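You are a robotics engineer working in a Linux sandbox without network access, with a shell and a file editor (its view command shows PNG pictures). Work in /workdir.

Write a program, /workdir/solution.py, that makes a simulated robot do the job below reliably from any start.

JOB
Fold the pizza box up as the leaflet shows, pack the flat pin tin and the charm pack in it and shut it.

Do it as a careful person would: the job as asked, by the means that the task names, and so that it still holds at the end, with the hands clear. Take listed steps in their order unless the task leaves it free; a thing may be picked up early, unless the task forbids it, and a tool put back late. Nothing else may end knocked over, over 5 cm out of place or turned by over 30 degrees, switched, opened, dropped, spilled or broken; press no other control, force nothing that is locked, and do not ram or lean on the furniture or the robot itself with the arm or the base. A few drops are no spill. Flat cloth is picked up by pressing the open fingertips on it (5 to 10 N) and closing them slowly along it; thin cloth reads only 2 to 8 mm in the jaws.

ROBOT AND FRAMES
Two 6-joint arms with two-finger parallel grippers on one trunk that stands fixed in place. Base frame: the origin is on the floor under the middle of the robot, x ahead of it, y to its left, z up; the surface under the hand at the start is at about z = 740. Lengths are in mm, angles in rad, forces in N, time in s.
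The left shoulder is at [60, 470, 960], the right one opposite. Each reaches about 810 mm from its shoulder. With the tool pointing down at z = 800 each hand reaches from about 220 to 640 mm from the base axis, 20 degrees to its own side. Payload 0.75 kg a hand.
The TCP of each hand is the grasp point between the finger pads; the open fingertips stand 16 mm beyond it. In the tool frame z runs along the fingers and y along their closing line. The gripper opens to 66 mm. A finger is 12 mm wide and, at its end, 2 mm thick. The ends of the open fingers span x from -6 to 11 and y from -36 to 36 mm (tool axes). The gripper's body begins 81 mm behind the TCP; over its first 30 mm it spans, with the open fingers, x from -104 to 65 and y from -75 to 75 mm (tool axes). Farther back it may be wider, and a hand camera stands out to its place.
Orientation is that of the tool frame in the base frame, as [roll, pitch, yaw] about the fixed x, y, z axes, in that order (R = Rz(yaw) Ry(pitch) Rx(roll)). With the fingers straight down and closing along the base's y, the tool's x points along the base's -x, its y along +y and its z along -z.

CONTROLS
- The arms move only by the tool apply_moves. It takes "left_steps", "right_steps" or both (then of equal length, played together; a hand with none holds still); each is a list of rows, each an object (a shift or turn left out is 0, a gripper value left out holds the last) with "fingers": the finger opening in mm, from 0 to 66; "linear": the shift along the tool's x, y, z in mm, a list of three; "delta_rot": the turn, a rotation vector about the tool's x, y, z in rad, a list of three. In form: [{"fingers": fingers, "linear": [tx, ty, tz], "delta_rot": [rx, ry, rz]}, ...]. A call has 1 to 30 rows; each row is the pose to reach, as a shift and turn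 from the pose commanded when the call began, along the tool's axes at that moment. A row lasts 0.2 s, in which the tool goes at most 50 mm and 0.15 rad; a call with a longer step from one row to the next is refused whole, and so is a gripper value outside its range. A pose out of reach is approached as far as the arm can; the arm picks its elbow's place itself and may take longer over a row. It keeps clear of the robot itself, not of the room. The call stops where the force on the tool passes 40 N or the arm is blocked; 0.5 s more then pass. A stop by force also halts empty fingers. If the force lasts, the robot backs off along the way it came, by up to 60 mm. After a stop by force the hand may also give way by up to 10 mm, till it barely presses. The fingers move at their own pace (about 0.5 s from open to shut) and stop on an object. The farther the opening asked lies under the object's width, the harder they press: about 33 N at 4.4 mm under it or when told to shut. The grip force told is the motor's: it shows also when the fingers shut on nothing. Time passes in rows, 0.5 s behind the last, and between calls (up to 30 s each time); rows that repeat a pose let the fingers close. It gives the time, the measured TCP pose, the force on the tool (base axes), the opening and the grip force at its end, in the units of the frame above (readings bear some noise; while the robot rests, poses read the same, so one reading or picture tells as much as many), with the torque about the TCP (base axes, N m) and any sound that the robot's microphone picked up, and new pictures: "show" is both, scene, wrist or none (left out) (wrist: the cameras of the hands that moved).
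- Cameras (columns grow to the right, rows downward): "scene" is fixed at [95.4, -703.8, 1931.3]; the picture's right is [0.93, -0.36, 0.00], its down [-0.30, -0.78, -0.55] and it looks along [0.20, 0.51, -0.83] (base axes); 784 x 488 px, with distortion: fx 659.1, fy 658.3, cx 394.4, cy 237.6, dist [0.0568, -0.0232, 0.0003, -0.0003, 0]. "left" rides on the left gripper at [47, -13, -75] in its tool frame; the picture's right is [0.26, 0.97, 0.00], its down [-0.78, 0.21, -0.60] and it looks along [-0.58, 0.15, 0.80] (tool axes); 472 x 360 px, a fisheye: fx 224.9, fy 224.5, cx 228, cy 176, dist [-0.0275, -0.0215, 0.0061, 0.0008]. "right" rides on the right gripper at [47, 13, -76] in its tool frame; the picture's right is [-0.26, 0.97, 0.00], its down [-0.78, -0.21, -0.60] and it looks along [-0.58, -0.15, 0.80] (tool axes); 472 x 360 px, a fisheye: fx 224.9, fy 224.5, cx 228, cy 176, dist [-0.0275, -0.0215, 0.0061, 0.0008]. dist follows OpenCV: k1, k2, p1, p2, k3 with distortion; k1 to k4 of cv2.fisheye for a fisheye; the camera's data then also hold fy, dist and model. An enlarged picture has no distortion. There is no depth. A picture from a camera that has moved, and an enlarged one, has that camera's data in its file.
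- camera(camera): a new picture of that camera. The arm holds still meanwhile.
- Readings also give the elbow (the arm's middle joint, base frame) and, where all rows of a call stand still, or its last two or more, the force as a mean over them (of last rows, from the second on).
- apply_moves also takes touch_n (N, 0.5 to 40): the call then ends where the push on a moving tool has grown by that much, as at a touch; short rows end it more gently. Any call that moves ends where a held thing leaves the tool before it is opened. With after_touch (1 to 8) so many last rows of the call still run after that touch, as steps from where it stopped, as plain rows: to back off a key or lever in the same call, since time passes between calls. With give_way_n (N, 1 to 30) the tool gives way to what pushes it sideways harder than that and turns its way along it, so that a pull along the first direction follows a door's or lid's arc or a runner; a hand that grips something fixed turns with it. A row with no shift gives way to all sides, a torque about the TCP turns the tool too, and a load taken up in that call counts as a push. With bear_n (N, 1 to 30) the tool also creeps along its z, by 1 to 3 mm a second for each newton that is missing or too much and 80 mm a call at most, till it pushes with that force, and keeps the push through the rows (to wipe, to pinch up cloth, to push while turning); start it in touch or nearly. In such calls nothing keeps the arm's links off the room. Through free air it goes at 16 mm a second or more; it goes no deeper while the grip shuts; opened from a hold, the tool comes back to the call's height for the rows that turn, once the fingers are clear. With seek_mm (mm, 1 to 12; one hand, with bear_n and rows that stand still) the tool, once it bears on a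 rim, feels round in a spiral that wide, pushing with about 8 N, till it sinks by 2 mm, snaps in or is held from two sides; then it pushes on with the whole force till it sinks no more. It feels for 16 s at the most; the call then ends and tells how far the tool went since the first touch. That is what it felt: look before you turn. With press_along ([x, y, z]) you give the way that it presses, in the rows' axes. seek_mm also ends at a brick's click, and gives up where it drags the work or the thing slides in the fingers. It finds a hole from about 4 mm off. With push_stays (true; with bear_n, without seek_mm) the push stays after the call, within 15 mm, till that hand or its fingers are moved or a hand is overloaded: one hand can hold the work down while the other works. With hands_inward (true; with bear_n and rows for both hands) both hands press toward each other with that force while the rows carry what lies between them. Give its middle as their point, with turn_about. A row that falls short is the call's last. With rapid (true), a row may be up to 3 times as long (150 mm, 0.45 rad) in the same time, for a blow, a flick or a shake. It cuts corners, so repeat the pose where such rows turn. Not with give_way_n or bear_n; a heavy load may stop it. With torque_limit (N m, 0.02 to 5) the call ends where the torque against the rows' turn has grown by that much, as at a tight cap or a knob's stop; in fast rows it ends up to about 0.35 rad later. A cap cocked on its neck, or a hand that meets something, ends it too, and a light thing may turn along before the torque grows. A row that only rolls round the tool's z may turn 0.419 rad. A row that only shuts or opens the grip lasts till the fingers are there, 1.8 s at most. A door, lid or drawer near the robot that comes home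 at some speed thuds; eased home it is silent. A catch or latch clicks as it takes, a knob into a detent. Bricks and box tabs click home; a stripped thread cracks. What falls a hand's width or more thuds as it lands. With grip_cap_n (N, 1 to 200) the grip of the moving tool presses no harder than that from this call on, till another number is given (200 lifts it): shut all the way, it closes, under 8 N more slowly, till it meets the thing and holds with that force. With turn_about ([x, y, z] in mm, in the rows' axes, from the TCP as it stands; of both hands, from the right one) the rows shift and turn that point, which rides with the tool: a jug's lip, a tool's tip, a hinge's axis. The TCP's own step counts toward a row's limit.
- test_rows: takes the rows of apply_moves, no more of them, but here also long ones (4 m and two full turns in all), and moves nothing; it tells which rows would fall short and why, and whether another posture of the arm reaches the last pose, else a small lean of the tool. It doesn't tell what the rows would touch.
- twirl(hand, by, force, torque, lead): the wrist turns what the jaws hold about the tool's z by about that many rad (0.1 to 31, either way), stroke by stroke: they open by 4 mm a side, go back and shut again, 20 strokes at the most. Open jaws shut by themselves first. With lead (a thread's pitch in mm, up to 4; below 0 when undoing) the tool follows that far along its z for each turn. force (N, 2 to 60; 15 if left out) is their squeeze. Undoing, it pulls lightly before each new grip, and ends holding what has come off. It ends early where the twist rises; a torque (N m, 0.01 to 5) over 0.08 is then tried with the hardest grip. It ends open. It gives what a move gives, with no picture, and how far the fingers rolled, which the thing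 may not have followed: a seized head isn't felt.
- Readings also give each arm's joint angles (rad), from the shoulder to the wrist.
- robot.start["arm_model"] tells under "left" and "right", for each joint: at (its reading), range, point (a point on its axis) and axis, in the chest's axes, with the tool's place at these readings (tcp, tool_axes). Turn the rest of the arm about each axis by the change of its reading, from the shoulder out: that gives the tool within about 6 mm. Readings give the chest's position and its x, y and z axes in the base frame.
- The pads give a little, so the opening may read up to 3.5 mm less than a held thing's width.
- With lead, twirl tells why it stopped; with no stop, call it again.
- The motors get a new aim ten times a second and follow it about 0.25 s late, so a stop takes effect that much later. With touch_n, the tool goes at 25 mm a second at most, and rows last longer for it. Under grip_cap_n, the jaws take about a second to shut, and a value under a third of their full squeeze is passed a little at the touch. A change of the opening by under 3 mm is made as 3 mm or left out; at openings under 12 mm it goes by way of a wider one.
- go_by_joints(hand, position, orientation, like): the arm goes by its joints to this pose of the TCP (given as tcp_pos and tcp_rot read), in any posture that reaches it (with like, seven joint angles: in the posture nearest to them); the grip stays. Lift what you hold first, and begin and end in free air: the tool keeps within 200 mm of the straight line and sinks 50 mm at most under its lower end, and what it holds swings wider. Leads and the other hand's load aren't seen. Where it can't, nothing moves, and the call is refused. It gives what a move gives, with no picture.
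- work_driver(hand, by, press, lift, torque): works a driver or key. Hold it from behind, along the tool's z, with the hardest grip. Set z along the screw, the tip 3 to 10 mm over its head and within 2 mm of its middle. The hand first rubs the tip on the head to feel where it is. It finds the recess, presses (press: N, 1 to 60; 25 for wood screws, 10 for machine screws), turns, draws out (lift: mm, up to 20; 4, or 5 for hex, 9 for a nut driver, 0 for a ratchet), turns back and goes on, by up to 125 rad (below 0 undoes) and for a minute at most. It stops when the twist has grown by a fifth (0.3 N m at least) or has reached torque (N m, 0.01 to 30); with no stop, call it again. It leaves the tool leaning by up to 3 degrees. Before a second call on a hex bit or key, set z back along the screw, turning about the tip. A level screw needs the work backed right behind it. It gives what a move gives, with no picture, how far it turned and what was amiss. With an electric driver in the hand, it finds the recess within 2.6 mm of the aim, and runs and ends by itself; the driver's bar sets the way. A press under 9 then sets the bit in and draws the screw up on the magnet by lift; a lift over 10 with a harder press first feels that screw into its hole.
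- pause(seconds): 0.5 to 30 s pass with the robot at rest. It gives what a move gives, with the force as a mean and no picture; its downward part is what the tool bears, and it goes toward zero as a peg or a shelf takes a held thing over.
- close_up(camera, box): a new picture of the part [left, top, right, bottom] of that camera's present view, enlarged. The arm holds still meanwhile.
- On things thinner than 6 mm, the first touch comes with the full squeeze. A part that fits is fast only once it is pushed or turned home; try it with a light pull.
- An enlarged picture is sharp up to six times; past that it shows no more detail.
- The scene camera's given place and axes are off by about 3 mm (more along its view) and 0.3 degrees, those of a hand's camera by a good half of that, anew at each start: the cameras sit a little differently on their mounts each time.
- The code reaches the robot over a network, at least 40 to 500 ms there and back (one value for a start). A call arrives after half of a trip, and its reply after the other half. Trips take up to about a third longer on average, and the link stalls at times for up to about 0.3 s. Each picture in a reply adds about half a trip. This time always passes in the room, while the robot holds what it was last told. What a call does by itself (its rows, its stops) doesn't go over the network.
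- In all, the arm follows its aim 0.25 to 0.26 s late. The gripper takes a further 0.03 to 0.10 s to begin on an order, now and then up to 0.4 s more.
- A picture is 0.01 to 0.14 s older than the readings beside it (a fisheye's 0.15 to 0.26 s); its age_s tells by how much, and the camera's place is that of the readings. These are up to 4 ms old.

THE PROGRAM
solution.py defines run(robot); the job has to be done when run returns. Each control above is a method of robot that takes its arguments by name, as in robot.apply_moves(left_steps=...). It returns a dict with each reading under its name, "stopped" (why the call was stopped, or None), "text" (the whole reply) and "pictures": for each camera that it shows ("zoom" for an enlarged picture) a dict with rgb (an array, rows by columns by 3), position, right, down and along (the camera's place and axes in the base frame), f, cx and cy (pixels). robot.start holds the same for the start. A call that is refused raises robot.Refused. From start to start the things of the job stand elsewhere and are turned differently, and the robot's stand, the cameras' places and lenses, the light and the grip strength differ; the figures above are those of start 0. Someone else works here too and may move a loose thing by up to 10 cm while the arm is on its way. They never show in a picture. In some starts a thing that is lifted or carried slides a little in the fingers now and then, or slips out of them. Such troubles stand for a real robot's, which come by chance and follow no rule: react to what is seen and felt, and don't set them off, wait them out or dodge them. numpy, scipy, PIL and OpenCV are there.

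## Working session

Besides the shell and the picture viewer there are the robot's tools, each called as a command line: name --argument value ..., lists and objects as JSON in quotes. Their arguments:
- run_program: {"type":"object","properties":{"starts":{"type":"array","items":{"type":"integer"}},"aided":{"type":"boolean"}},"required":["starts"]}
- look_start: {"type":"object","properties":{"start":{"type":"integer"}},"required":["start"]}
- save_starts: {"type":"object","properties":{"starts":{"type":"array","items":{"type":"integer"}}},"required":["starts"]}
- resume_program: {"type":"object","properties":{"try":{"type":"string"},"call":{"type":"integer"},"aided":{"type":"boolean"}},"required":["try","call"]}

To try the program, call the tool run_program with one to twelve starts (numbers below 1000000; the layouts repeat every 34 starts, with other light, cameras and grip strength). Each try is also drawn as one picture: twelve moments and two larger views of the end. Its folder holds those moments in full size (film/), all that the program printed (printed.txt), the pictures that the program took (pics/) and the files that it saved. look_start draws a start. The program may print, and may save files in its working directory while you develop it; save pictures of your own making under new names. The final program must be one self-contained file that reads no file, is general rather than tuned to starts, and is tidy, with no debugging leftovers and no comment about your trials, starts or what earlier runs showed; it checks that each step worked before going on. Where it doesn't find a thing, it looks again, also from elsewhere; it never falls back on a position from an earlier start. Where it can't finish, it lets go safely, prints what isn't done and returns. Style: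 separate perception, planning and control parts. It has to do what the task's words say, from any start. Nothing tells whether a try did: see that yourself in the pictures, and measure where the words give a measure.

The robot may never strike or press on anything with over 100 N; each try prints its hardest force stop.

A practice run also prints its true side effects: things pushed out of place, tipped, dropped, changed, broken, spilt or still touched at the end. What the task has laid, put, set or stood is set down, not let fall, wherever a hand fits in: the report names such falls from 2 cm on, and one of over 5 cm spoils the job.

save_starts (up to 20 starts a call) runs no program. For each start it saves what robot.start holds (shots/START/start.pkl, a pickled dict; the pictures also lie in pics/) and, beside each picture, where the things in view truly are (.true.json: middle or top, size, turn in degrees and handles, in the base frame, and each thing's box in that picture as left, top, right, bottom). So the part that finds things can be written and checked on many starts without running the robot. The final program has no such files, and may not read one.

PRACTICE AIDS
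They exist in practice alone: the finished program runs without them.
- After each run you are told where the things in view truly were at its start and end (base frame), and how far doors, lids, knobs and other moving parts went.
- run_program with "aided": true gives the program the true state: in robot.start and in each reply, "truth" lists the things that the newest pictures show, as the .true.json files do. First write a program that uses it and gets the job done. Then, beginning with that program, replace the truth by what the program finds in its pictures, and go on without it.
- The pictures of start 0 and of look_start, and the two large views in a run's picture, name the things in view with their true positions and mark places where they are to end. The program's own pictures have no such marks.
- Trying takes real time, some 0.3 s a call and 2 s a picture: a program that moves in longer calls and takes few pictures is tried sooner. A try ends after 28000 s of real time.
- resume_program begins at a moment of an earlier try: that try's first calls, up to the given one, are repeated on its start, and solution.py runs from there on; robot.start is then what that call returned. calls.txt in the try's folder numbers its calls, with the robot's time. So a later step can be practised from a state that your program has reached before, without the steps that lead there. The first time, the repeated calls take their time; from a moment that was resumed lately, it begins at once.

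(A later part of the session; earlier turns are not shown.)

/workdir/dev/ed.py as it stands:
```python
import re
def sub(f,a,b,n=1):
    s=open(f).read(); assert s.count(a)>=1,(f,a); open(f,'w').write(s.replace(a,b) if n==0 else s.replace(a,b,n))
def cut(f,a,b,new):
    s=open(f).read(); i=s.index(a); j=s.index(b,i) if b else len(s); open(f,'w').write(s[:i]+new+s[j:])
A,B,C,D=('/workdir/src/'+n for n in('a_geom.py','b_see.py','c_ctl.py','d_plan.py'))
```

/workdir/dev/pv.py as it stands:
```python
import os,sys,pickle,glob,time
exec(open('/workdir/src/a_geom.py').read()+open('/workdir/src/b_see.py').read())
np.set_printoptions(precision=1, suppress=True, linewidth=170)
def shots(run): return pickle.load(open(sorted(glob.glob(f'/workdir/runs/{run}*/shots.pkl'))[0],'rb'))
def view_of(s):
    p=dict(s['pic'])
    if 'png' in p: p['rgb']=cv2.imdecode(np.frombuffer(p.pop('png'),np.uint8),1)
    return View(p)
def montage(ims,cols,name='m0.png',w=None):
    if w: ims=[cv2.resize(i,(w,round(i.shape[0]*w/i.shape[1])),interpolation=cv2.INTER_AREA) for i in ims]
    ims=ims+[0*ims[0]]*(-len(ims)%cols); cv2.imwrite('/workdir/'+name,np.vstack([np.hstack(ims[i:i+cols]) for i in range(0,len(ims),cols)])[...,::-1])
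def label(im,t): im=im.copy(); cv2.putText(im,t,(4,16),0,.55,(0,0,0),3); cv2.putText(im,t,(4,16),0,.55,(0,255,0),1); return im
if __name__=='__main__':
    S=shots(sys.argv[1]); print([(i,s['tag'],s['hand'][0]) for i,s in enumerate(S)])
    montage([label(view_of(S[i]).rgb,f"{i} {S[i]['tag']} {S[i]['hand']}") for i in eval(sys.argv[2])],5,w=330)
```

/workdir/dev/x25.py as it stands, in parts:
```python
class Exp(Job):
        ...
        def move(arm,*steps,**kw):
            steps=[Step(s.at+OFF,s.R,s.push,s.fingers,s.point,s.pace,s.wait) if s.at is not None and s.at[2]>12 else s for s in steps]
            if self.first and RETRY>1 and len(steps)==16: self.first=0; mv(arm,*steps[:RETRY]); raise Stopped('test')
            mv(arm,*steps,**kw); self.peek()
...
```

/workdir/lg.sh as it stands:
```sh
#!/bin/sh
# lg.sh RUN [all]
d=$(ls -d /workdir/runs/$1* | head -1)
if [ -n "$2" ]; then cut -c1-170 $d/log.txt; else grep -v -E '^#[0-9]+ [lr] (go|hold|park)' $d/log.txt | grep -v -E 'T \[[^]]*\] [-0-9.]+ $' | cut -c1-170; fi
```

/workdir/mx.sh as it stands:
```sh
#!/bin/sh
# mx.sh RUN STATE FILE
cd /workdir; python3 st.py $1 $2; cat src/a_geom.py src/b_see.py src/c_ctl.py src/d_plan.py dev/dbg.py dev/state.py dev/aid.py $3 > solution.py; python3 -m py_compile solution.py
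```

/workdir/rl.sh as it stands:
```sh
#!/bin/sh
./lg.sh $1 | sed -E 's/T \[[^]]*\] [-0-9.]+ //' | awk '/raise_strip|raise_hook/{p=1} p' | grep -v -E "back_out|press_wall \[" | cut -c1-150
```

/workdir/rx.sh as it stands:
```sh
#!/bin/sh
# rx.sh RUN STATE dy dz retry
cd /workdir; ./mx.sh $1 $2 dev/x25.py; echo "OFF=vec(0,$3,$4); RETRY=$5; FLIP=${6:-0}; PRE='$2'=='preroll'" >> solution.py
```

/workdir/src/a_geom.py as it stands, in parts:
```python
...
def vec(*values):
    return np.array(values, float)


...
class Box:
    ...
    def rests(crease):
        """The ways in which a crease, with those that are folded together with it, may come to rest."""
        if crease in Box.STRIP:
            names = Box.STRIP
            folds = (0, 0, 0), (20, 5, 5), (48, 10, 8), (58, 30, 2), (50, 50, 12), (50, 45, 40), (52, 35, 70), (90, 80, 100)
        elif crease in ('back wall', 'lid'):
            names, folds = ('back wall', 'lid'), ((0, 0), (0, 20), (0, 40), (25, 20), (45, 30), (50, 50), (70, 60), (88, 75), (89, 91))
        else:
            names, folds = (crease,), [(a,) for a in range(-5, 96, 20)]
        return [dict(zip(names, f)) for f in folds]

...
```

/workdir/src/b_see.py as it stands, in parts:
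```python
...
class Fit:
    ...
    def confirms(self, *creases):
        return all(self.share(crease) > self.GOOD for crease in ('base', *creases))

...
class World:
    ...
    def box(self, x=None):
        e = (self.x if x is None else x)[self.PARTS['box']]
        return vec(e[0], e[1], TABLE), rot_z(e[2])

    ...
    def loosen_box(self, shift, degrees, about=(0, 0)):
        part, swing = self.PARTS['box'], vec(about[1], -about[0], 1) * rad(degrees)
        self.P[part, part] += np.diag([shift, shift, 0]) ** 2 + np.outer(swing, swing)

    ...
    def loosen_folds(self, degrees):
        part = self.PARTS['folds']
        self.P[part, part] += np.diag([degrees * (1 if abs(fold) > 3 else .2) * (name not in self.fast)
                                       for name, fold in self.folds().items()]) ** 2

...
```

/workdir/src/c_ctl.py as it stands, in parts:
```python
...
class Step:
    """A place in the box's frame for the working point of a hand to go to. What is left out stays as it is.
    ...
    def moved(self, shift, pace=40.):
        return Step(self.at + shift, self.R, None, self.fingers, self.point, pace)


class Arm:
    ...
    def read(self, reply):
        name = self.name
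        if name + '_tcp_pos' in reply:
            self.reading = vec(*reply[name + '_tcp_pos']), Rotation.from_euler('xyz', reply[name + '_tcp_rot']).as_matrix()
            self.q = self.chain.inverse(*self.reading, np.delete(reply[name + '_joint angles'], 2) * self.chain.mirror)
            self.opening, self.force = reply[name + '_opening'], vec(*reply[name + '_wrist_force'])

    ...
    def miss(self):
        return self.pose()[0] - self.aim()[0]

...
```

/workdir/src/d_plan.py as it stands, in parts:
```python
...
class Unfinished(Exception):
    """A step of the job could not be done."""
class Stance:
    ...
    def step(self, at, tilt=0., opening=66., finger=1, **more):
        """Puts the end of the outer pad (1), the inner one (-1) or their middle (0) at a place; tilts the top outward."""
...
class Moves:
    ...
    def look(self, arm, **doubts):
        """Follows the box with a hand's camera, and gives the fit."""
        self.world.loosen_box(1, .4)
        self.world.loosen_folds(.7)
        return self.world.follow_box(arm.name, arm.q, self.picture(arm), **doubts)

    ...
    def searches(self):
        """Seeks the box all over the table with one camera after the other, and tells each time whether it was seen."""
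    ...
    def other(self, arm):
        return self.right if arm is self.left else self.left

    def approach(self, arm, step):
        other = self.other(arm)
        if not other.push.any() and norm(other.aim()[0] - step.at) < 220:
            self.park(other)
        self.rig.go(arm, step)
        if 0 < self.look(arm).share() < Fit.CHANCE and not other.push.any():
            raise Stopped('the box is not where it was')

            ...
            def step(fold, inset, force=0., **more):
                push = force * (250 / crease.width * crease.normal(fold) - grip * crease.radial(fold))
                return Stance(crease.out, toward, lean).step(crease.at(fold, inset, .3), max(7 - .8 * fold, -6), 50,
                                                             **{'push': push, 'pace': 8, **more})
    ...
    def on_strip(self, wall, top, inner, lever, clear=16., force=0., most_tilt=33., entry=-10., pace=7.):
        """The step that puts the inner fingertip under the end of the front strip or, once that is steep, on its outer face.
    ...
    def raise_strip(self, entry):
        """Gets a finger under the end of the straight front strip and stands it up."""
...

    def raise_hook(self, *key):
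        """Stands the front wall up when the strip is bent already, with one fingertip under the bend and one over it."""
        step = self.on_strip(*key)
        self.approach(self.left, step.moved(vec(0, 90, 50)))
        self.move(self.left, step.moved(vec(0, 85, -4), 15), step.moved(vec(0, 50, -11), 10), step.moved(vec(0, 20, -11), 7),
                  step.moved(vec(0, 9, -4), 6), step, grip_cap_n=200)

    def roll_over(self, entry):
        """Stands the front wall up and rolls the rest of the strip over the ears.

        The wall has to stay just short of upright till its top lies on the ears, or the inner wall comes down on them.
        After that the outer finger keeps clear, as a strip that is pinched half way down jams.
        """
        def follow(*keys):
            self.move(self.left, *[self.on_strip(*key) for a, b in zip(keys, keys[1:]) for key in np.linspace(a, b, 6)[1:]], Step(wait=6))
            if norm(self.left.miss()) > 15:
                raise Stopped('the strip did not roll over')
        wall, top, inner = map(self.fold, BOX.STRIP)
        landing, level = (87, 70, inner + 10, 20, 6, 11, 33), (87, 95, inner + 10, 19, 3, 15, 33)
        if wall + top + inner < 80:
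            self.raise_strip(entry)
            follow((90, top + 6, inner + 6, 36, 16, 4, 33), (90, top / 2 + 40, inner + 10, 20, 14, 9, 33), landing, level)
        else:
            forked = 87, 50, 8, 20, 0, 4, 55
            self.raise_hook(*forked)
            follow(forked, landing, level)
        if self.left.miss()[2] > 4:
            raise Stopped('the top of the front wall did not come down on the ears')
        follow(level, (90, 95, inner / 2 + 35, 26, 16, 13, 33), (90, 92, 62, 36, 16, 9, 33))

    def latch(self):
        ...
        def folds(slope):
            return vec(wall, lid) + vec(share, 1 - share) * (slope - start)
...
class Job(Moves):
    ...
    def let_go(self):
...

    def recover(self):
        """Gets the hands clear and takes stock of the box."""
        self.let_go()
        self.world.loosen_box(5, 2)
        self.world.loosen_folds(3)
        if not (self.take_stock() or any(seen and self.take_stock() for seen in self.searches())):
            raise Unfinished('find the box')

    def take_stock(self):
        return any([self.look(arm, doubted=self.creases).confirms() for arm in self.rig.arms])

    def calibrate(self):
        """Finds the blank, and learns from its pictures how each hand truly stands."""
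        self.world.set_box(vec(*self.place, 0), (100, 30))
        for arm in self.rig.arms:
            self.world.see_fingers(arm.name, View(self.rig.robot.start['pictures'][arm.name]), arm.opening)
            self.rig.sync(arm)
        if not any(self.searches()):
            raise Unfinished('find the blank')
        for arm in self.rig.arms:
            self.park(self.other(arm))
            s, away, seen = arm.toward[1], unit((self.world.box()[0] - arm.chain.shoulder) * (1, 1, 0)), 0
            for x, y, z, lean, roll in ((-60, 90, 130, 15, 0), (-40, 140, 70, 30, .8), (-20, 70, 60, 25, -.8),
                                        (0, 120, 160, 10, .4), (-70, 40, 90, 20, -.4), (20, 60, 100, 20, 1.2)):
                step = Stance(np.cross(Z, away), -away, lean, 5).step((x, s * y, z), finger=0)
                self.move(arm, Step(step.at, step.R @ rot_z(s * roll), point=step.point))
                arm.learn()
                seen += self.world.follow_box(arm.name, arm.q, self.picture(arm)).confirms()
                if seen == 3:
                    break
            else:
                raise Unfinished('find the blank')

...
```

```bash
cd /workdir && ./rl.sh 125 | grep -v "^  #" | head -50
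```

```text
#197 l raise_strip [-10.  96.  93.] err [ 1.3  1.8 -0.2] F [-8. 13.  3.] o 23.1
      [86.1, 7.2, 6.3, 89.1, 89.5, 85.4, 91.0]
#201 l follow [-10.  82.  50.] err [1.  0.7 0.3] F [-9. 11. 15.] o 30.2
      [81.8, 93.4, 12.0, 89.5, 89.6, 90.0, 91.0]
#205 l follow [-10.  76.  19.] err [ 3.7 -7.9 19.9] F [ 1. -4. 17.] o 41.2
      [88.5, 98.0, 48.5, 89.6, 89.6, 91.5, 91.0]
PRINT Trying again to fold the front wall and latch it: the strip did not roll over
#224 l raise_hook [-10.  87.  71.] err [ 0.3 -1.7  8. ] F [-10.  11.  13.] o 31.3
      [86.5, 56.8, 24.7, 89.3, 89.5, 87.9, 91.1]
#228 l follow [-10.  84.  44.] err [ 0.3 -4.3 17.5] F [-11.  17.  22.] o 24.4
      [83.9, 58.6, 24.7, 89.0, 89.4, 87.9, 91.1]
PRINT Trying again to fold the front wall and latch it: the strip did not roll over
#247 l raise_hook [-10.  87.  71.] err [ 0.2 -3.4  8.3] F [-10.  12.  13.] o 31.5
      [89.4, 56.8, 24.8, 89.6, 89.6, 87.6, 91.2]
#251 l follow [-10.  84.  44.] err [ 0.5 -4.1 17.3] F [-7.  9. 23.] o 23.7
      [84.7, 58.1, 24.8, 89.1, 89.4, 87.6, 91.2]
PRINT Trying again to fold the front wall and latch it: the strip did not roll over
#270 l raise_hook [-10.  87.  71.] err [-0.1 -3.3  8.5] F [-10.  12.  13.] o 32.1
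      [87.7, 56.8, 24.8, 89.4, 89.5, 86.9, 91.2]
#274 l follow [-10.  83.  44.] err [-0.1 -4.1 17.4] F [-11.  16.  21.] o 26.2
      [82.1, 59.5, 24.8, 88.7, 89.3, 86.9, 91.2]
PRINT Trying again to fold the front wall and latch it: the strip did not roll over
#293 l raise_hook [-10.  87.  71.] err [-0.2 -2.5  8.3] F [-10.  11.  13.] o 31.5
      [87.0, 56.8, 24.8, 89.2, 89.5, 86.1, 91.2]
#297 l follow [-10.  83.  44.] err [-0.1 -4.9 17.6] F [-11.  16.  21.] o 26.9
      [82.4, 58.5, 24.8, 88.7, 89.3, 86.1, 91.2]
PRINT Trying again to fold the front wall and latch it: the strip did not roll over
#316 l raise_hook [-10.  87.  71.] err [-0.3 -2.6  8.7] F [-11.  11.  13.] o 32.3
      [88.2, 56.6, 24.8, 90.1, 89.5, 86.1, 91.1]
#320 l follow [-10.  83.  44.] err [-0.2 -5.2 17.4] F [-12.  16.  21.] o 24.8
      [85.3, 56.4, 24.8, 89.0, 89.4, 86.1, 91.1]
PRINT Trying again to fold the front wall and latch it: the strip did not roll over
                                                                         ~~~~~~~~~~~~~~^^
  File "solution.py", line 1619, in fold_front
    raise Unfinished('fold the front wall and latch it')
<run_path>.Unfinished: fold the front wall and latch it
```

```bash
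cd /workdir && python3 - <<'E'
exec(open('dev/ed.py').read())
sub(D,"step.moved(vec(0, 85, 4), 15), step.moved(50 * Y, 10), step, grip_cap_n=200)","step.moved(vec(0, 85, -4), 15), step.moved(vec(0, 50, -11), 10), step.moved(vec(0, 20, -11), 7),\n                  step.moved(vec(0, 9, -4), 6), step, grip_cap_n=200)")
sub(D,"forked = 87, 42, 8, 20, 0, 4, 60","forked = 87, 50, 8, 20, 0, 4, 55")
sub(D,"(87, 70, inner + 10, 18, 6, 12, 33), (87, 95, inner + 10, 15, 3, 17, 33)","(87, 70, inner + 10, 20, 6, 11, 33), (87, 95, inner + 10, 19, 3, 15, 33)")
sub(D,"np.linspace(a, b, 6)[1:]], Step(wait=2))","np.linspace(a, b, 6)[1:]], Step(wait=6))")
E
./rx.sh 122 preroll 4 0 1
```

```text
122_start20 call 192
```

resume_program --try "122_start20" --call 192 --aided true

```text
start 20: the program ran to its end; ended at 546 s after 73 calls; force stops 1, the hardest at 40 N; side effects: none; picture: runs/126_start20/film.png
truly, at the start (base frame, mm): pizza box middle [440.0, -140.0, 741.0], turned 180.0 degrees; flat pin tin middle [329.0, 186.0, 756.0], turned -75.0 degrees; pizza box inside top [440.0, -142.0, 743.0], turned 180.0 degrees; charm pack middle [417.0, 217.0, 756.0], turned -66.0 degrees; pizza box right side middle [324.0, -140.0, 741.0], turned to 0.0 degrees (shut 90.0, open 0.0); pizza box back wall middle [440.0, -262.0, 741.0], turned to -0.0 degrees (shut 90.0, open 0.0); pizza box front wall middle [440.0, -19.0, 741.0], turned to -0.0 degrees (shut 90.0, open 0.0); pizza box right back ear middle [324.0, -261.0, 741.0], turned to 0.0 degrees (shut 90.0, open 0.0); pizza box right front ear middle [324.0, -18.0, 741.0], turned to -0.0 degrees (shut 90.0, open 0.0); notions board middle [373.0, 201.0, 744.0], turned -71.0 degrees; pizza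 box wall top middle [440.0, 9.0, 741.0], turned to -0.0 degrees (shut 90.0, open 0.0); pizza box left side middle [556.0, -140.0, 741.0], turned to 0.0 degrees (shut 90.0, open 0.0); pizza box inner wall middle [440.0, 36.0, 741.0], turned to 0.0 degrees (shut 90.0, open 0.0); pizza box left back ear middle [556.0, -261.0, 741.0], turned to 0.0 degrees (shut 90.0, open 0.0); pizza box left front ear middle [556.0, -18.0, 741.0], turned to -0.0 degrees (shut 90.0, open 0.0); pizza box lid middle [440.0, -378.0, 741.0], turned to 0.0 degrees (shut 90.0, open 0.0)
truly, at the end (base frame, mm): pizza box middle [406.0, -105.0, 741.0], turned 179.0 degrees; flat pin tin middle [329.0, 186.0, 756.0], turned -75.0 degrees; pizza box inside top [405.0, -107.0, 743.0], turned 179.0 degrees; charm pack middle [417.0, 217.0, 756.0], turned -66.0 degrees; pizza box right back ear middle [339.0, -197.0, 767.0], turned to 89.1 degrees (shut 90.0, open 0.0); pizza box left back ear middle [467.0, -201.0, 765.0], turned to 86.4 degrees (shut 90.0, open 0.0); pizza box back wall middle [403.0, -226.0, 742.0], turned to 1.2 degrees (shut 90.0, open 0.0); pizza box right side middle [313.0, -103.0, 766.0], turned to 88.7 degrees (shut 90.0, open 0.0); pizza box left side middle [497.0, -107.0, 766.0], turned to 91.1 degrees (shut 90.0, open 0.0); notions board middle [373.0, 201.0, 744.0], turned -71.0 degrees; pizza box right front ear middle [345.0, -9.0, 767.0], turned to 87.4 degrees (shut 90.0, open 0.0); pizza box inner wall middle [408.0, 12.0, 800.0], turned to 30.3 degrees (shut 90.0, open 0.0); pizza box left front ear middle [469.0, -12.0, 765.0], turned to 88.7 degrees (shut 90.0, open 0.0); pizza box wall top middle [408.0, 28.0, 778.0], turned to 57.1 degrees (shut 90.0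, open 0.0); pizza box front wall middle [408.0, 10.0, 758.0], turned to 42.0 degrees (shut 90.0, open 0.0); pizza box lid middle [401.0, -342.0, 742.0], turned to -1.5 degrees (shut 90.0, open 0.0)
truly, parts that move: pizza box right side turns from 90 (shut) to 0 (open) degrees: 0 at the start, 0 to 92 on the way, 88.7 at the end; pizza box back wall turns from 90 (shut) to 0 (open) degrees: -0 at the start, -0 to 1.2 on the way, 1.2 at the end; pizza box front wall turns from 90 (shut) to 0 (open) degrees: -0 at the start, -0 to 88.4 on the way, 42 at the end; pizza box right back ear turns from 90 (shut) to 0 (open) degrees: 0 at the start, 0 to 90.7 on the way, 89.1 at the end; pizza box right front ear turns from 90 (shut) to 0 (open) degrees: -0 at the start, -0 to 106.1 on the way, 87.4 at the end; pizza box wall top turns from 90 (shut) to 0 (open) degrees: -0 at the start, -0 to 97.9 on the way, 57.1 at the end; pizza box left side turns from 90 (shut) to 0 (open) degrees: 0 at the start, 0 to 91.8 on the way, 91.1 at the end; pizza box inner wall turns from 90 (shut) to 0 (open) degrees: 0 at the start, 0 to 57.2 on the way, 30.3 at the end
Trying again to fold the front wall and latch it: test
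Trying again to fold the front wall and latch it: the top of the front wall did not come down on the ears
Trying again to fold the front wall and latch it: stopped in row 14 (left hand): the force on the tool passed
```

```bash
cd /workdir && ./rl.sh 126 | grep -v "^  #" | head -24
```

```text
#197 l raise_strip [-10.  96.  93.] err [1.5 1.4 0.2] F [-9. 13.  2.] o 23.7
      [86.2, 7.2, 6.4, 89.1, 89.5, 85.4, 91.0]
#201 l follow [-10.  78.  49.] err [0.8 2.  0.9] F [-8. 11. 11.] o 33.6
      [83.1, 93.8, 11.4, 89.2, 89.3, 89.9, 91.0]
#205 l follow [-10.  76.  19.] err [-0.1 -4.9  6.3] F [ 3. -9.  8.] o 43.0
      [88.4, 97.9, 48.3, 89.6, 89.6, 91.5, 91.0]
PRINT Trying again to fold the front wall and latch it: test
#224 l raise_hook [-10.  84.  69.] err [ 0.5  3.7 -5.7] F [-9. 12.  6.] o 34.2
      [75.1, 57.3, 24.6, 88.2, 89.1, 87.9, 91.1]
#229 l follow [-10.  84.  36.] err [ 0.7 -4.4  9.2] F [-6. 12. 12.] o 27.1
      [81.3, 69.0, 56.3, 94.1, 89.3, 92.0, 91.1]
PRINT Trying again to fold the front wall and latch it: the top of the front wall did not come down on the ears
#248 l raise_strip [-10.  92.  92.] err [ 0.   1.1 -0.5] F [-10.  12.   4.] o 31.7
      [49.7, 57.2, 30.3, 87.4, 88.7, 88.5, 91.3]
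  !#252 stopped in row 14 (left hand): the force on the tool passed its limit  |  row 14 (left hand): the force on the tool passed its limit at 40 N (
#252 l follow [-11.  85.  64.] err [0. 0. 0.] F [-0.  2.  5.] o 35.1
PRINT Trying again to fold the front wall and latch it: stopped in row 14 (left hand): the force on the tool passed its limit at 40 N (the readings ar
ld.follow_box(arm.name, arm.q, self.picture(arm), **doubts)
           ~~~~~~~~~~~~~~~~~~~~~^^^^^^^^^^^^^^^^^^^^^^^^^^^^^^^^^^^^^^^^^^^^^^
  File "solution.py", line 1769, in follow
    assert BAD[0]<6,'lost'
           ^^^^^^^^
AssertionError: lost
```

```bash
cd /workdir && ./rl.sh 126 | grep "^  #" | cut -c1-160 | head -16; grep -n "class Fit" src/b_see.py; sed -n '/^class Fit/,$p' src/b_see.py
```

```text
  #195 S0 raise_strip l n252 q0.70 E [-0.1  0.2  0.3] side-=85(+1) side+=92(+0) front ear-=86(-1) front ear+=88(-1) back ear-=91(+0) back ear+=88(+0)
  #214 S1 take_stock l n393 q0.72 h0.78 ALT E [ 1.5  3.4 -0.3] side-=89(-1) front wall=50(-5) wall top=57(-16) inner wall=25(+14)
  #216 S2 take_stock r n539 q0.75 h0.63 E [ 1.8  4.2 -0.3] front wall=50(-5) wall top=57(-13) inner wall=25(+18)
  #219 S3 hold r n178 q0.78 E [ 0.8  2.3 -0.3] front wall=50(-5) wall top=57(-13) inner wall=25(+18)
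  #223 S4 raise_hook l n258 q0.51 E [ 0.2  1.2 -0.3] front wall=50(-5) wall top=57(-13) inner wall=25(+18)
  #238 S5 take_stock l n359 q0.60 h0.55 E [ 1.5  5.3 -0.5] front wall=50(-9) wall top=57(-16) inner wall=30(+15)
  #240 S6 take_stock r n482 q0.77 h0.70 ALT E [ 1.5  4.6 -0.2] front wall=50(-33) wall top=57(-54) inner wall=30(-27)
  #243 S7 hold r n172 q0.76 E [ 1.2  3.3 -0.4] front wall=50(-33) wall top=57(-54) inner wall=30(-27)
  #247 S8 raise_strip l n251 q0.44 E [-1.2  2.5 -0.2] front wall=50(-33) wall top=57(-54) inner wall=30(-27)
  #260 S9 take_stock l n372 q0.47 h0.66 E [-1.7  3.9  0.4] front wall=42(-26) wall top=57(-54) inner wall=30(-27)
  #262 S10 take_stock r n502 q0.76 h0.65 E [ 0.8  2.8 -0.1] front wall=42(-24) wall top=57(-53) inner wall=30(-26)
  #265 S11 hold r n177 q0.75 E [-0.2  1.7 -0.1] front wall=42(-24) wall top=57(-53) inner wall=30(-26)
200:class Fit:
class Fit:
    """Finds the place of a camera in the box's frame, and the box's folds, from the box's marks in its picture.

    A change is a shift of the camera, a turn about it and a change of each fold.
    """
    GOOD, CHANCE = .52, .38

    def __init__(self, view, pose, folds, covariance):
        self.view, self.start, self.prior = view, (pose, folds), np.linalg.inv(covariance)
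        self.change, self.information = np.zeros(len(covariance)), np.zeros_like(covariance)
        self.hits, self.panels = np.zeros(0, bool), np.zeros(0, int)

    def measure(self, span):
        """For each mark: how well it fits at each offset across its line, its offset for each change, and its panel."""
        view, ((eye, axes), folds) = self.view, self.start
        pose = eye + self.change[:3], turn(self.change[3:6]) @ axes
        m = MARKS.seen_from(pose[0], {name: folds[name] + d for name, d in zip(BOX.parent, self.change[6:])})
        uv = view.project(m.a, pose)
        tangent = view.project(m.a + m.along, pose) - uv
        scale = norm(tangent, axis=1) + 1e-9
        normal = tangent[:, ::-1] * (1, -1) / scale[:, None]

        def offset(points):
            return ((view.project(points, pose) - uv) * normal).sum(1)
        normal *= np.where(offset(m.a + m.across) < 0, -1, 1)[:, None]
        offsets = np.arange(-span - 8, span + 8.1, .5)
        light, clear = 0, (((m.a - pose[0]) @ pose[1][:, 2] > 20) & (scale > .25))[:, None]
        for k in range(-2, 3):
            grid = (uv + tangent * k)[:, None] + normal[:, None] * offsets[:, None]
            light, clear = light + sample(view.light, grid) / 5, clear * sample(view.clear, grid)
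        slope = 2 * gaussian_filter1d(light, 1.6, axis=1, order=1)
        slope = np.float32(np.tanh((slope - gaussian_filter1d(slope, 8, axis=1)) / np.where(m.lying, .04, .08)[:, None]) * clear)
        rows, columns = np.mgrid[:len(uv), 16:len(offsets) - 16]

        def slope_at(shift):
            return sample(slope, np.dstack([columns + 2 * shift[:, None], rows]))
        width = offset(m.b)
        dark = np.where((m.kind == MARKS.RIM) & (width <= 0), 0, np.clip(width, 2, 8))
        first, second = (slope_at((np.maximum(width, 0) + k * dark) / 2) for k in (-1, 1))
        score = np.where((m.lying | (m.kind == MARKS.LINE))[:, None], np.where(dark[:, None] > 0, .7 * (second - first), first),
                         (np.abs(slope_at(0 * width)) + np.abs(slope_at(width))) / 2) * np.minimum(scale, 1)[:, None]
        gradient = np.stack([offset(m.a + e * .1) * 10 for e in (X, Y, Z)], 1)
        jacobian = np.c_[-gradient, np.cross(gradient, m.a - pose[0]), np.einsum('nki,ni->nk', m.motion, gradient)]
        seen = clear[:, len(offsets) // 2] > .5 if span < 5 else np.abs(score).max(1) > 0
        return offsets[16:-16], score[seen], jacobian[seen], m.panel[seen]

    def search(self, span, rng):
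        """Draws changes, keeps the best and draws again round them."""
        offsets, score, J, _ = self.measure(span)
        if len(J) < 20:
            return
        score, rows = np.maximum(score, 0) ** 1.5, np.arange(len(J))
        basis = np.linalg.cholesky(np.linalg.inv(self.prior / 2.5 + J.T @ J / len(J) * 12 / span ** 2))
        basis = basis @ np.linalg.svd(J @ basis, full_matrices=False)[2][:8].T
        mean, spread, J = np.zeros(8), np.eye(8), J @ basis
        for i in range(10):
            draws = mean + rng.standard_normal((600 if i else 5000, 8)) @ np.linalg.cholesky(spread).T
            draws[0] = mean
            soft = gaussian_filter1d(score, np.clip(np.sqrt(((J @ spread) * J).sum(1).mean()) / 2, .5, 4), axis=1)
            soft[:, [0, -1]] = 0
            where = np.clip(np.rint((draws @ J.T + span) * 2), 0, len(offsets) - 1).astype(int)
            changes = self.change + draws @ basis.T
            best = draws[np.argsort(.4 * ((changes @ self.prior) * changes).sum(1) - soft[rows, where].sum(1))[:25]]
            mean = best.mean(0) if i else best[0]
            spread = .8 * (best - mean).T @ (best - mean) / len(best) + .2 * spread
        self.change = self.change + basis @ mean

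    def refine(self):
        offsets, score, J, self.panels = self.measure(3)
        miss, height = peaks(score, offsets)
        weight = .25 * height * (height > .08) / (1 + (miss / .8) ** 2)
        self.information, self.hits = J.T @ (J * weight[:, None]), (height > .08) & (np.abs(miss) < 1)
        self.change = self.change + np.linalg.solve(self.information + self.prior, J.T @ (weight * miss) - self.prior @ self.change)

    def run(self, rng, scatter):
        self.change = scatter * rng.multivariate_normal(self.change, np.linalg.inv(self.prior))
        J = self.measure(3)[2]
        if len(J) > 40:
            span = int(np.clip(4 * np.sqrt((np.linalg.solve(self.prior, J.T) * J.T).sum(0).mean()), 12, 40))
            while span > 3:
                self.search(span, rng)
                span //= 3
            for _ in range(6):
                self.refine()
        return self

    def share(self, crease='base'):
        """The share of all marks, or of those that a crease moves, that lie on edges; none if too few are in sight to tell."""
        hits = self.hits[np.array([BOX.carries(crease, panel) for panel in BOX.names])[self.panels]]
        return max(hits.mean(), .01) if len(hits) > 10 and len(self.hits) > 60 else 0.

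    def confirms(self, *creases):
        return all(self.share(crease) > self.GOOD for crease in ('base', *creases))

    def merit(self):
        return (self.hits - .45).sum()


class World:
    """A Kalman filter for the box's place and for how each hand truly stands against its readings.

    An arm's numbers: six joint offsets, three for bending under weight, a shift and a tilt of its foot, and a shift
    and a turn of its camera on the mount. The box's numbers: x, y and its turn about z.
    """
    ARM_SPREAD = np.r_[rad([1, .6, .6, 2.7, 2.3, 3.8, .5, 1.5, 3]), 7, 5, 5, rad([.3, .3]), 1.6, 1.6, 1.7, rad([.17] * 3)]
    PICTURE_SPREAD = np.r_[.4, .4, .4, rad([.1, .1, .1])]
    MOUNTS = {'right': (vec(48, 12.5, -75.8), np.array([[-.256, .9667, 0], [-.7757, -.2054, -.5967], [-.5768, -.1528, .8025]]).T),
              'left': (vec(48, -12.5, -75.8), np.array([[.256, .9667, 0], [-.7757, .2054, -.5967], [-.5768, .1528, .8025]]).T)}
    # Cuts through a finger: its ends along the tool's x, its thickness and the cut's place along z.
    FINGER = [(2, 9, 2.5, 16), (-11, 20, 23, -34), (-12, 21, 32, -39), (-14, 22, 34, -50), (-18, 24, 32, -72)]
    PARTS = {'left': slice(0, 20), 'right': slice(20, 40), 'box': slice(40, 43), 'folds': slice(43, None)}

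    def __init__(self):
        self.chains = {name: Chain(name) for name in self.MOUNTS}
        self.P = np.diag(np.r_[self.ARM_SPREAD, self.ARM_SPREAD, 100, 100, 1, [.01] * len(BOX.parent)] ** 2)
        self.x, self.fast, self.rng = np.zeros(len(self.P)), set(), np.random.default_rng(0)
        for name, chain in self.chains.items():
            self.x[self.PARTS[name].start + 6] = rad(.4)
            for y in (0, chain.shoulder[1] / 2):
                q = chain.inverse(vec(400, y, 800), frame(-Z, Y))
                H = self.slopes(lambda x: self.tool(name, q, x))[:3]
                self.update(H, np.eye(3) / 7 ** 2, chain.forward(q)[0] - self.tool(name, q)[0])

    def state(self):
        return self.x.copy(), self.P.copy()

    def restore(self, state):
        self.x, self.P = (a.copy() for a in state)

    def update(self, H, information, miss):
        gain = self.P @ H.T @ np.linalg.solve(information @ H @ self.P @ H.T + np.eye(len(H)), information)
        self.x = self.x + gain @ miss
        self.P = self.P - gain @ H @ self.P
        self.P = (self.P + self.P.T) / 2

    def slopes(self, pose_of):
        """How a pose shifts and turns with each number of the filter."""
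        p, R = pose_of(self.x)
        moved = [pose_of(self.x + e) for e in np.eye(len(self.x)) * 1e-5]
        return np.array([np.r_[a - p, rotvec(A @ R.T)] for a, A in moved]).T / 1e-5

    def joint_errors(self, name, q, e):
        levers = self.chains[name].weight_levers(q)
        return e[:6] + vec(0, e[6], e[7], 0, e[8], 0) * levers

    def tool(self, name, q, x=None):
        """The true pose of a tool at these joint readings."""
        e, chain = (self.x if x is None else x)[self.PARTS[name]], self.chains[name]
        p, R = chain.forward(q + self.joint_errors(name, q, e))[:2]
        tilt = turn(np.r_[e[12:14], 0])
        return chain.shoulder + e[9:12] + tilt @ (p - chain.shoulder), tilt @ R

    def readings(self, name, p, R, near=None):
        """The joint readings at which a tool truly has this pose."""
        e, chain = self.x[self.PARTS[name]], self.chains[name]
        tilt = turn(np.r_[e[12:14], 0])
        q = chain.inverse(chain.shoulder + (p - chain.shoulder - e[9:12]) @ tilt, tilt.T @ R, near)
        return q - self.joint_errors(name, q, e)

    def box(self, x=None):
        e = (self.x if x is None else x)[self.PARTS['box']]
        return vec(e[0], e[1], TABLE), rot_z(e[2])

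    def camera(self, name, q, x=None):
        """The true pose of a hand's camera."""
        e, (p, R) = (self.x if x is None else x)[self.PARTS[name]], self.tool(name, q, x)
        place, axes = self.MOUNTS[name]
        return p + R @ (place + e[14:17]), R @ turn(e[17:20]) @ axes

    def into_box(self, p, R, x=None):
        o, B = self.box(x)
        return (p - o) @ B, B.T @ R

    def camera_in_box(self, name, q, x=None):
        return self.into_box(*self.camera(name, q, x), x)

    def set_box(self, place, spread):
        part = self.PARTS['box']
        self.x[part], self.P[part], self.P[:, part] = place, 0, 0
        self.loosen_box(*spread)

    def loosen_box(self, shift, degrees, about=(0, 0)):
        part, swing = self.PARTS['box'], vec(about[1], -about[0], 1) * rad(degrees)
        self.P[part, part] += np.diag([shift, shift, 0]) ** 2 + np.outer(swing, swing)

    def folds(self):
        return dict(zip(BOX.parent, self.x[self.PARTS['folds']]))

    def set_folds(self, folds, spread):
        for name, fold in folds.items():
            i = self.PARTS['folds'].start + list(BOX.parent).index(name)
            self.x[i], self.P[i], self.P[:, i] = fold, 0, 0
            self.P[i, i] = spread ** 2

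    def fasten(self, folds):
        self.set_folds(folds, .5)
        self.fast |= set(folds)

    def loosen_folds(self, degrees):
        part = self.PARTS['folds']
        self.P[part, part] += np.diag([degrees * (1 if abs(fold) > 3 else .2) * (name not in self.fast)
                                       for name, fold in self.folds().items()]) ** 2

    def feel(self, name, q, point, height):
        """Learns from a point of the tool that rests at a known height."""
        def place(x=None):
            p, R = self.tool(name, q, x)
            return p + R @ point, R
        miss = height - place()[0][2:]
        if abs(miss[0]) < 4:
            self.update(self.slopes(place)[2:3], np.eye(1) / .25 ** 2, miss)

    def see_fingers(self, name, view, opening):
        """Finds the camera's shift on its mount from the outlines of the open fingers."""
        far = 1 if name == 'left' else -1
        lines = [(s, a, b) for s in (1, -1) for a, b in (((2.5, 0, 15.6), (7.5, 0, 15.6)), ((10.5, 4.25, 11), (14.9, 12.7, -10)))]
        lines.append((far, (-.9, 0, 10), (-9.5, 0, -30)))
        points = np.array([np.linspace(a, b, 8) * (1, s, 1) + Y * s * opening / 2 for s, a, b in lines])
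        along = np.repeat([unit(p[-1] - p[0]) for p in points], 8, 0)
        points, (place, axes), shift = points.reshape(-1, 3), self.MOUNTS[name], np.zeros(3)
        grey = view.rgb.astype(np.float32).mean(2)
        for span, tolerance in ((9, 4), (7, 1.5), (4, .5), (2.5, .5)):
            uv = view.project(points, (place + shift, axes))
            normal = (view.project(points + along * .1, (place + shift, axes)) - uv)[:, ::-1] * (1, -1)
            normal /= norm(normal, axis=1)[:, None]
            offsets = np.arange(-span, span + .1, .25)
            profile = sample(grey, uv[:, None] + normal[:, None] * offsets[:, None])
            miss, height = peaks(np.abs(gaussian_filter1d(profile, 3, axis=1, order=1)), offsets)
            J = np.stack([((view.project(points, (place + shift + e * .1, axes)) - uv) * normal).sum(1) * 10
                          for e in (X, Y, Z)], 1)
            weight = (height > 2) / (1 + (miss / tolerance) ** 2)
            shift += np.linalg.solve(J.T @ (J * weight[:, None]) + np.eye(3) * .1, J.T @ (weight * miss) - shift * .1)
        if weight.mean() > .6:
            H = np.eye(len(self.x))[self.PARTS[name]][14:17]
            self.update(H, np.eye(3) / .5 ** 2, shift - H @ self.x)

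    def hide_fingers(self, name, view, opening):
        for s in (1, -1):
            for part in (self.FINGER[:2], self.FINGER[1:]):
                corners = [(x, s * (y + opening / 2), z) for *ends, thick, z in part for x in ends for y in (0, thick)]
                view.hide(np.array(corners), self.MOUNTS[name])

    def see_box(self, name, q, view, scatter=0.):
        """Fits the box to a hand's picture and, if it fits, learns from it. Gives the fit."""
        H = np.r_[self.slopes(lambda x: self.camera_in_box(name, q, x)), np.eye(len(self.x))[self.PARTS['folds']]]
        noise = np.diag(np.r_[self.PICTURE_SPREAD, [.2] * len(BOX.parent)] ** 2)
        fit = Fit(view, self.camera_in_box(name, q), self.folds(), H @ self.P @ H.T + noise).run(self.rng, scatter)
        if fit.confirms():
            own = fit.information + np.eye(len(H)) * 1e-6
            self.update(H, np.linalg.inv(np.linalg.inv(own) + noise), np.linalg.solve(own, (own + fit.prior) @ fit.change))
        return fit

    def follow_box(self, name, q, view, expected=(), spread=4., doubted=()):
        """Fits the box with the expected folds. Where marks are missing, tries whether it has slid or a doubted crease stands otherwise."""
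        before = self.state()

        def attempt(slid, folds=None):
            self.restore(before)
            self.loosen_box(slid, slid / 3)
            self.loosen_folds(5 if folds else 0)
            self.set_folds(folds or dict(expected), 7 if folds else spread)
            fit = self.see_box(name, q, view, .6 * (slid > 0))
            return SimpleNamespace(slid=slid, folds=folds or {}, fit=fit, after=self.state(),
                                   merit=fit.merit() - slid / 400 * len(fit.hits) - 6 * bool(folds))
        best = plain = attempt(0)
        for slid, enough in ((5, .64), (5, .58), (12, .55), (12, .52), (12, .5)):
            if 0 < best.fit.share() < enough:
                best = max(best, attempt(slid), key=lambda a: a.merit)
        for crease in (name for name in doubted if name not in self.fast):
            if 0 < best.fit.share(crease) < Fit.GOOD:
                others = [attempt(best.slid, {**best.folds, **folds}) for folds in BOX.rests(crease)]
                best = max([best] + [a for a in others if a.fit.share(crease) > best.fit.share(crease) + .1], key=lambda a: a.merit)
        self.restore((best if best.fit.confirms() else plain).after)
        best.fit.as_expected = not best.folds
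        return best.fit
```

```bash
cd /workdir && cat dev/ov.py | head -30; sed -n '/^class Marks/,/^MARKS/p' src/b_see.py
```

```text
"""ov.py "[(run,(i,..)),..]" [true] : overlays of follow_box"""
exec(open('/workdir/dev/pv.py').read().split("if __name__")[0])
def draw(v,fit,t):
    im=cv2.resize(np.asarray(v.data['rgb']),None,fx=2,fy=2,interpolation=cv2.INTER_CUBIC)
    for p,n,w,h in zip(*fit.debug,fit.hits):
        for c in (p,p+n*w): cv2.circle(im,tuple(np.int32((c*2+.5)*16)),20,(0,200,0) if h else (255,0,255),-1,cv2.LINE_AA,4)
    return label(im,t)[:560]
def world_of(s):
    w=World(); w.x,w.P,w.fast=s['x'].copy(),s['P'].copy(),s['fast']; v=view_of(s); w.hide_fingers(s['hand'],v,s['opening']); return w,v
if __name__=='__main__':
    ims=[]
    for r,I in eval(sys.argv[1]):
        S=shots(r)
        for i in I:
            s=S[i]; w,v=world_of(s)
            if len(sys.argv)>2: w.set_box(s['pose']+S[6]['x'][40:43]-S[5]['pose'],(1.5,.5)); w.set_folds(s['angles'],1); fit=w.see_box(s['hand'],s['q'],v)
            else: fit=w.follow_box(s['hand'],s['q'],v,**s.get('kw',{}))
            ims.append(draw(v,fit,f"{r} {i} {s['tag']} q{fit.share():.2f}"))
    montage(ims,2,w=760)
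class Marks:
    """Points along the box's rims, lines and corners. Each has two borders, a and b, and a direction.

    The borders of a rim are those of the cut edge; a line is a slot or an open crease; a corner is a folded crease,
    with its inside and outside. Some marks are there only while a crease is open (-1) or folded (1).
    """
    RIM, LINE, CORNER = range(3)
    RIMS = [
        ('side*', [(141, 92), (141, -92)]),
        ('front ear*', [(97, 153.7), (129.3, 153.7), (139, 133.6), (139, 96)]),
        ('back ear*', [(139, -96), (139, -130.7), (128, -149.8), (104, -149.8)]),
        ('inner wall', [(0, 200.1), (31, 200.1)]), ('inner wall', [(35, 202.7), (65, 202.7)]),
        ('inner wall', [(69, 200.1), (86.3, 200.1), (88.3, 157)]),
        ('wing*', [(100, -156.8), (108.5, -164.2), (119, -180.7), (128, -198.8), (128, -307), (89, -321.9)]),
        ('flap', [(81, -331), (70.4, -369.2), (0, -369.2)]),
        ('front wall', [(93.4, 143), (93.4, 100)], 'side*', 1), ('back wall', [(92, -100), (92, -143)], 'side*', 1),
    ]
    LINES = [
        ('base', [(91.5, 88), (91.5, -90)], 'side*', -1, 4), ('base', [(0, -96.5), (88, -96.5)], 'back wall', -1, 4),
        ('base', [(0, 97), (28, 97)], 'front wall', -1, 4), ('base', [(34, 90.3), (67.5, 90.3)], 'inner wall', -1, 4.3),
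        ('back wall', [(0, -146), (85, -146)], 'lid', -1, 4), ('lid', [(87.3, -156), (87.3, -320)], 'wing*', -1, 4),
        ('lid', [(0, -328.7), (78, -328.7)], 'flap', -1, 4),
        ('side*', [(98, 94), (137, 94)], 'side*', -1, 4), ('side*', [(98, -94), (137, -94)], 'side*', -1, 4),
        ('front wall', [(94.2, 100), (94.2, 143)], 'side*', -1, 1.6), ('back wall', [(93.5, -100), (93.5, -143)], 'side*', -1, 3),
    ]
    CORNERS = [
        ('side*', [(91.5, 88), (91.5, -88)]), ('front ear*', [(97, 93.5), (137, 93.5)]), ('back ear*', [(137, -93.5), (97, -93.5)]),
        ('front wall', [(0, 96.5), (90, 96.5)]), ('wall top', [(0, 145.5), (86, 145.5)]), ('inner wall', [(0, 152.5), (86, 152.5)]),
        ('back wall', [(90, -96.5), (0, -96.5)]), ('lid', [(85, -146), (0, -146)]), ('wing*', [(87.3, -156), (87.3, -320)]),
        ('flap', [(78, -328.7), (0, -328.7)]),
    ]

    def __init__(self):
        rows = []
        for kind, entries in enumerate((self.RIMS, self.LINES, [(name, line, name, 1) for name, line in self.CORNERS])):
            rows += [row for entry in entries for s in (1, -1) for row in self.lay_out(s, kind, *entry)]
        self.flat, self.kind, self.panel, self.crease, self.state = (np.array(c) for c in zip(*rows))
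        self.carried = np.array([[BOX.carries(name, panel) for name in BOX.parent] for panel in BOX.names])[self.panel]

    @staticmethod
    def lay_out(s, kind, panel, line, crease='base', state=0, width=0., step=5.):
        panel, crease = (BOX.names.index(name.replace('*', '+' if s > 0 else '-')) for name in (panel, crease))
        for p, q in zip(line, line[1:]):
            p, q = vec(*p, BOX.THICK), vec(*q, BOX.THICK)
            along, count = unit(q - p), max(1, round(norm(q - p) / step))
            across = np.cross(Z, along)
            for m in np.linspace(p, q, 2 * count + 1)[1::2]:
                a, b = (m - across * width / 2, m + across * width / 2) if width else (m, m - Z * BOX.THICK)
                yield np.array([a, b, along, across, Z]) * (s, 1, 1), kind, panel, crease, state

    @staticmethod
    def in_sight(points, eye, poses):
        """Which points no panel hides from the eye."""
        free, points = np.ones(len(points), bool), points + (eye - points) / norm(eye - points, axis=1)[:, None]
        for name, (R, t) in poses.items():
            e, p, corners = (eye - t) @ R, (points - t) @ R, BOX.outline[name]
            inward = (np.roll(corners, -1, 0) - corners)[:, ::-1] * (1, -1)
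            for z in (.6, BOX.THICK - .6):
                share = (z - e[2]) / (p[:, 2] - e[2] + 1e-9)
                hit = e[:2] + share[:, None] * (p - e)[:, :2]
                inside = (hit @ inward.T > (corners * inward).sum(1) + .5 * norm(inward, axis=1)).all(1)
                free &= ~(inside & (share > 0) & (share < 1))
        return free

    def seen_from(self, eye, folds):
        """The marks that are in sight at these folds, in the box's frame, and how they move with each fold."""
        poses = BOX.poses(folds)
        R, t = (np.array([poses[n][i] for n in BOX.names]) for i in (0, 1))
        a, b, along, across, up = np.einsum('nij,nkj->kni', R[self.panel], self.flat)
        a, b, fold = a + t[self.panel], b + t[self.panel], rad([folds.get(n, 0.) for n in BOX.names])[self.crease]
        middle, half, corner = (a + b) / 2, fold[:, None] / 2, (self.kind == self.CORNER)[:, None]
        inward = (up * np.cos(half) + across * np.sin(half)) * BOX.THICK / 2
        a, b = np.where(corner, middle + inward / np.cos(half), a), np.where(corner, middle - inward, b)
        there = self.state * (fold - rad(30)) >= 0
        free = self.in_sight(np.r_[a, b], eye, poses).reshape(2, -1) & there
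        lying = (up[:, 2] > .99) & (a[:, 2] < 8) & ~corner[:, 0]
        a, b, keep = np.where(free[0][:, None], a, b), np.where((free[1] | lying)[:, None], b, a), free.any(0)
        pivots, axes = (np.einsum('nij,nj->ni', R[1:], v) for v in (list(BOX.pivot.values()), np.cross(list(BOX.out.values()), Z)))
        motion = np.cross(axes, a[keep, None] - pivots - t[1:]) * self.carried[keep, :, None] * rad(1)
        return SimpleNamespace(motion=motion, **{k: v[keep] for k, v in dict(
            a=a, b=b, along=along, across=across, lying=lying, kind=self.kind, panel=self.panel).items()})


MARKS = Marks()
```

```bash
cd /workdir && python3 - <<'E'
exec(open('dev/ed.py').read())
cut(D,"    def raise_hook(self, *key):","    def roll_over(",'''    def raise_hook(self, *key):
        """Stands the front wall up when the strip is bent already, with one fingertip under the bend and one over it."""
        step = self.on_strip(*key)
        self.approach(self.left, step.moved(vec(0, 90, 50)))
        self.move(self.left, step.moved(vec(0, 85, -4), 15), step.moved(vec(0, 50, -10), 10), step.moved(vec(0, 20, -10), 7),
                  Step(step.at + vec(0, 9, -4), push=-6 * Y, pace=6), Step(step.at, push=-9 * Y, pace=5), grip_cap_n=200)

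''')
cut(D,"        landing, level = (87","        if self.left.miss()[2] > 4","""        if wall + top + inner < 80:
            keys = [(90, top + 6, inner + 6, 36, 16, 4, 33), (90, top / 2 + 40, inner + 10, 20, 14, 9, 33),
                    (87, 70, inner + 10, 20, 6, 11, 33), (87, 95, inner + 10, 19, 3, 15, 33)]
            self.raise_strip(entry)
        else:
            # The pictures tell little more than the sum of these two folds.
            inner = max(top + inner - 60, 0)
            keys = [(88, 50, 8, 20, 0, 4, 55), (90, 70, inner + 5, 18, -3, 9, 33), (90, 95, inner + 10, 18, -2, 15, 33)]
            self.raise_hook(*keys[0])
        follow(*keys)
""")
sub(D,"follow(level, (90","follow(keys[-1], (90")
cut(D,"    def recover(self):","    def calibrate(self):",'''    def recover(self):
        """Gets the hands clear and takes stock of the box."""
        worker = self.rig.last
        self.let_go()
        self.world.loosen_box(5, 2)
        self.world.loosen_folds(3)
        if not (self.take_stock(worker) or any(seen and self.take_stock(worker) for seen in self.searches())):
            raise Unfinished('find the box')

    def take_stock(self, arm):
        first = self.look(arm, doubted=self.creases)
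        second = self.look(self.other(arm), doubted=[name for name in self.creases if not first.confirms(name)])
        return first.confirms() or second.confirms()

''')
sub(A,"(50, 50, 12), (50, 45, 40)","(50, 50, 12), (48, 52, 33)")
E
./rx.sh 122 preroll 4 0 1
```

```text
122_start20 call 192
```

resume_program --try "122_start20" --call 192 --aided true

```text
start 20: the program ran to its end; ended at 530 s after 60 calls; force stops 0; side effects: none; picture: runs/127_start20/film.png
truly, at the start (base frame, mm): pizza box middle [440.0, -140.0, 741.0], turned 180.0 degrees; flat pin tin middle [329.0, 186.0, 756.0], turned -75.0 degrees; pizza box inside top [440.0, -142.0, 743.0], turned 180.0 degrees; charm pack middle [417.0, 217.0, 756.0], turned -66.0 degrees; pizza box right side middle [324.0, -140.0, 741.0], turned to 0.0 degrees (shut 90.0, open 0.0); pizza box back wall middle [440.0, -262.0, 741.0], turned to -0.0 degrees (shut 90.0, open 0.0); pizza box front wall middle [440.0, -19.0, 741.0], turned to -0.0 degrees (shut 90.0, open 0.0); pizza box right back ear middle [324.0, -261.0, 741.0], turned to 0.0 degrees (shut 90.0, open 0.0); pizza box right front ear middle [324.0, -18.0, 741.0], turned to -0.0 degrees (shut 90.0, open 0.0); notions board middle [373.0, 201.0, 744.0], turned -71.0 degrees; pizza box wall top middle [440.0, 9.0, 741.0], turned to -0.0 degrees (shut 90.0, open 0.0); pizza box left side middle [556.0, -140.0, 741.0], turned to 0.0 degrees (shut 90.0, open 0.0); pizza box inner wall middle [440.0, 36.0, 741.0], turned to 0.0 degrees (shut 90.0, open 0.0); pizza box left back ear middle [556.0, -261.0, 741.0], turned to 0.0 degrees (shut 90.0, open 0.0); pizza box left front ear middle [556.0, -18.0, 741.0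], turned to -0.0 degrees (shut 90.0, open 0.0); pizza box lid middle [440.0, -378.0, 741.0], turned to 0.0 degrees (shut 90.0, open 0.0)
truly, at the end (base frame, mm): pizza box middle [399.0, -105.0, 741.0], turned -179.0 degrees; flat pin tin middle [329.0, 186.0, 756.0], turned -75.0 degrees; pizza box inside top [399.0, -106.0, 743.0], turned -179.0 degrees; charm pack middle [417.0, 217.0, 756.0], turned -66.0 degrees; pizza box wall top middle [398.0, -11.0, 790.0], turned to 94.7 degrees (shut 90.0, open 0.0); pizza box front wall middle [398.0, -8.0, 766.0], turned to 89.5 degrees (shut 90.0, open 0.0); pizza box inner wall middle [398.0, -15.0, 766.0], turned to 84.5 degrees (shut 90.0, open 0.0); pizza box left side middle [490.0, -104.0, 766.0], turned to 91.1 degrees (shut 90.0, open 0.0); pizza box right side middle [307.0, -105.0, 766.0], turned to 90.4 degrees (shut 90.0, open 0.0); pizza box lid middle [401.0, -342.0, 742.0], turned to -1.3 degrees (shut 90.0, open 0.0); pizza box right lid wing middle [295.0, -346.0, 742.0], turned to 1.3 degrees (shut 90.0, open 0.0); pizza box lid flap middle [402.0, -453.0, 742.0], turned to 0.3 degrees (shut 90.0, open 0.0); pizza box left back ear middle [463.0, -199.0, 765.0], turned to 86.9 degrees (shut 90.0, open 0.0); pizza box left lid wing middle [507.0, -344.0, 742.0], turned to 1.3 degrees (shut 90.0, open 0.0); pizza box right back ear middle [336.0, -199.0, 766.0], turned to 89.6 degrees (shut 90.0, open 0.0); pizza box back wall middle [400.0, -226.0, 742.0], turned to 1.1 degrees (shut 90.0, open 0.0)
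truly, parts that move: pizza box right side turns from 90 (shut) to 0 (open) degrees: 0 at the start, 0 to 91.5 on the way, 90.4 at the end; pizza box back wall turns from 90 (shut) to 0 (open) degrees: -0 at the start, -0 to 1.2 on the way, 1.1 at the end; pizza box front wall turns from 90 (shut) to 0 (open) degrees: -0 at the start, -0 to 89.9 on the way, 89.5 at the end; pizza box right back ear turns from 90 (shut) to 0 (open) degrees: 0 at the start, 0 to 90.7 on the way, 89.6 at the end; pizza box right front ear turns from 90 (shut) to 0 (open) degrees: -0 at the start, -0 to 89.6 on the way, 89.6 at the end; pizza box wall top turns from 90 (shut) to 0 (open) degrees: -0 at the start, -0 to 98 on the way, 94.7 at the end; pizza box left side turns from 90 (shut) to 0 (open) degrees: 0 at the start, 0 to 91.8 on the way, 91.1 at the end; pizza box inner wall turns from 90 (shut) to 0 (open) degrees: 0 at the start, 0 to 109.1 on the way, 84.5 at the end
Trying again to fold the front wall and latch it: test
```

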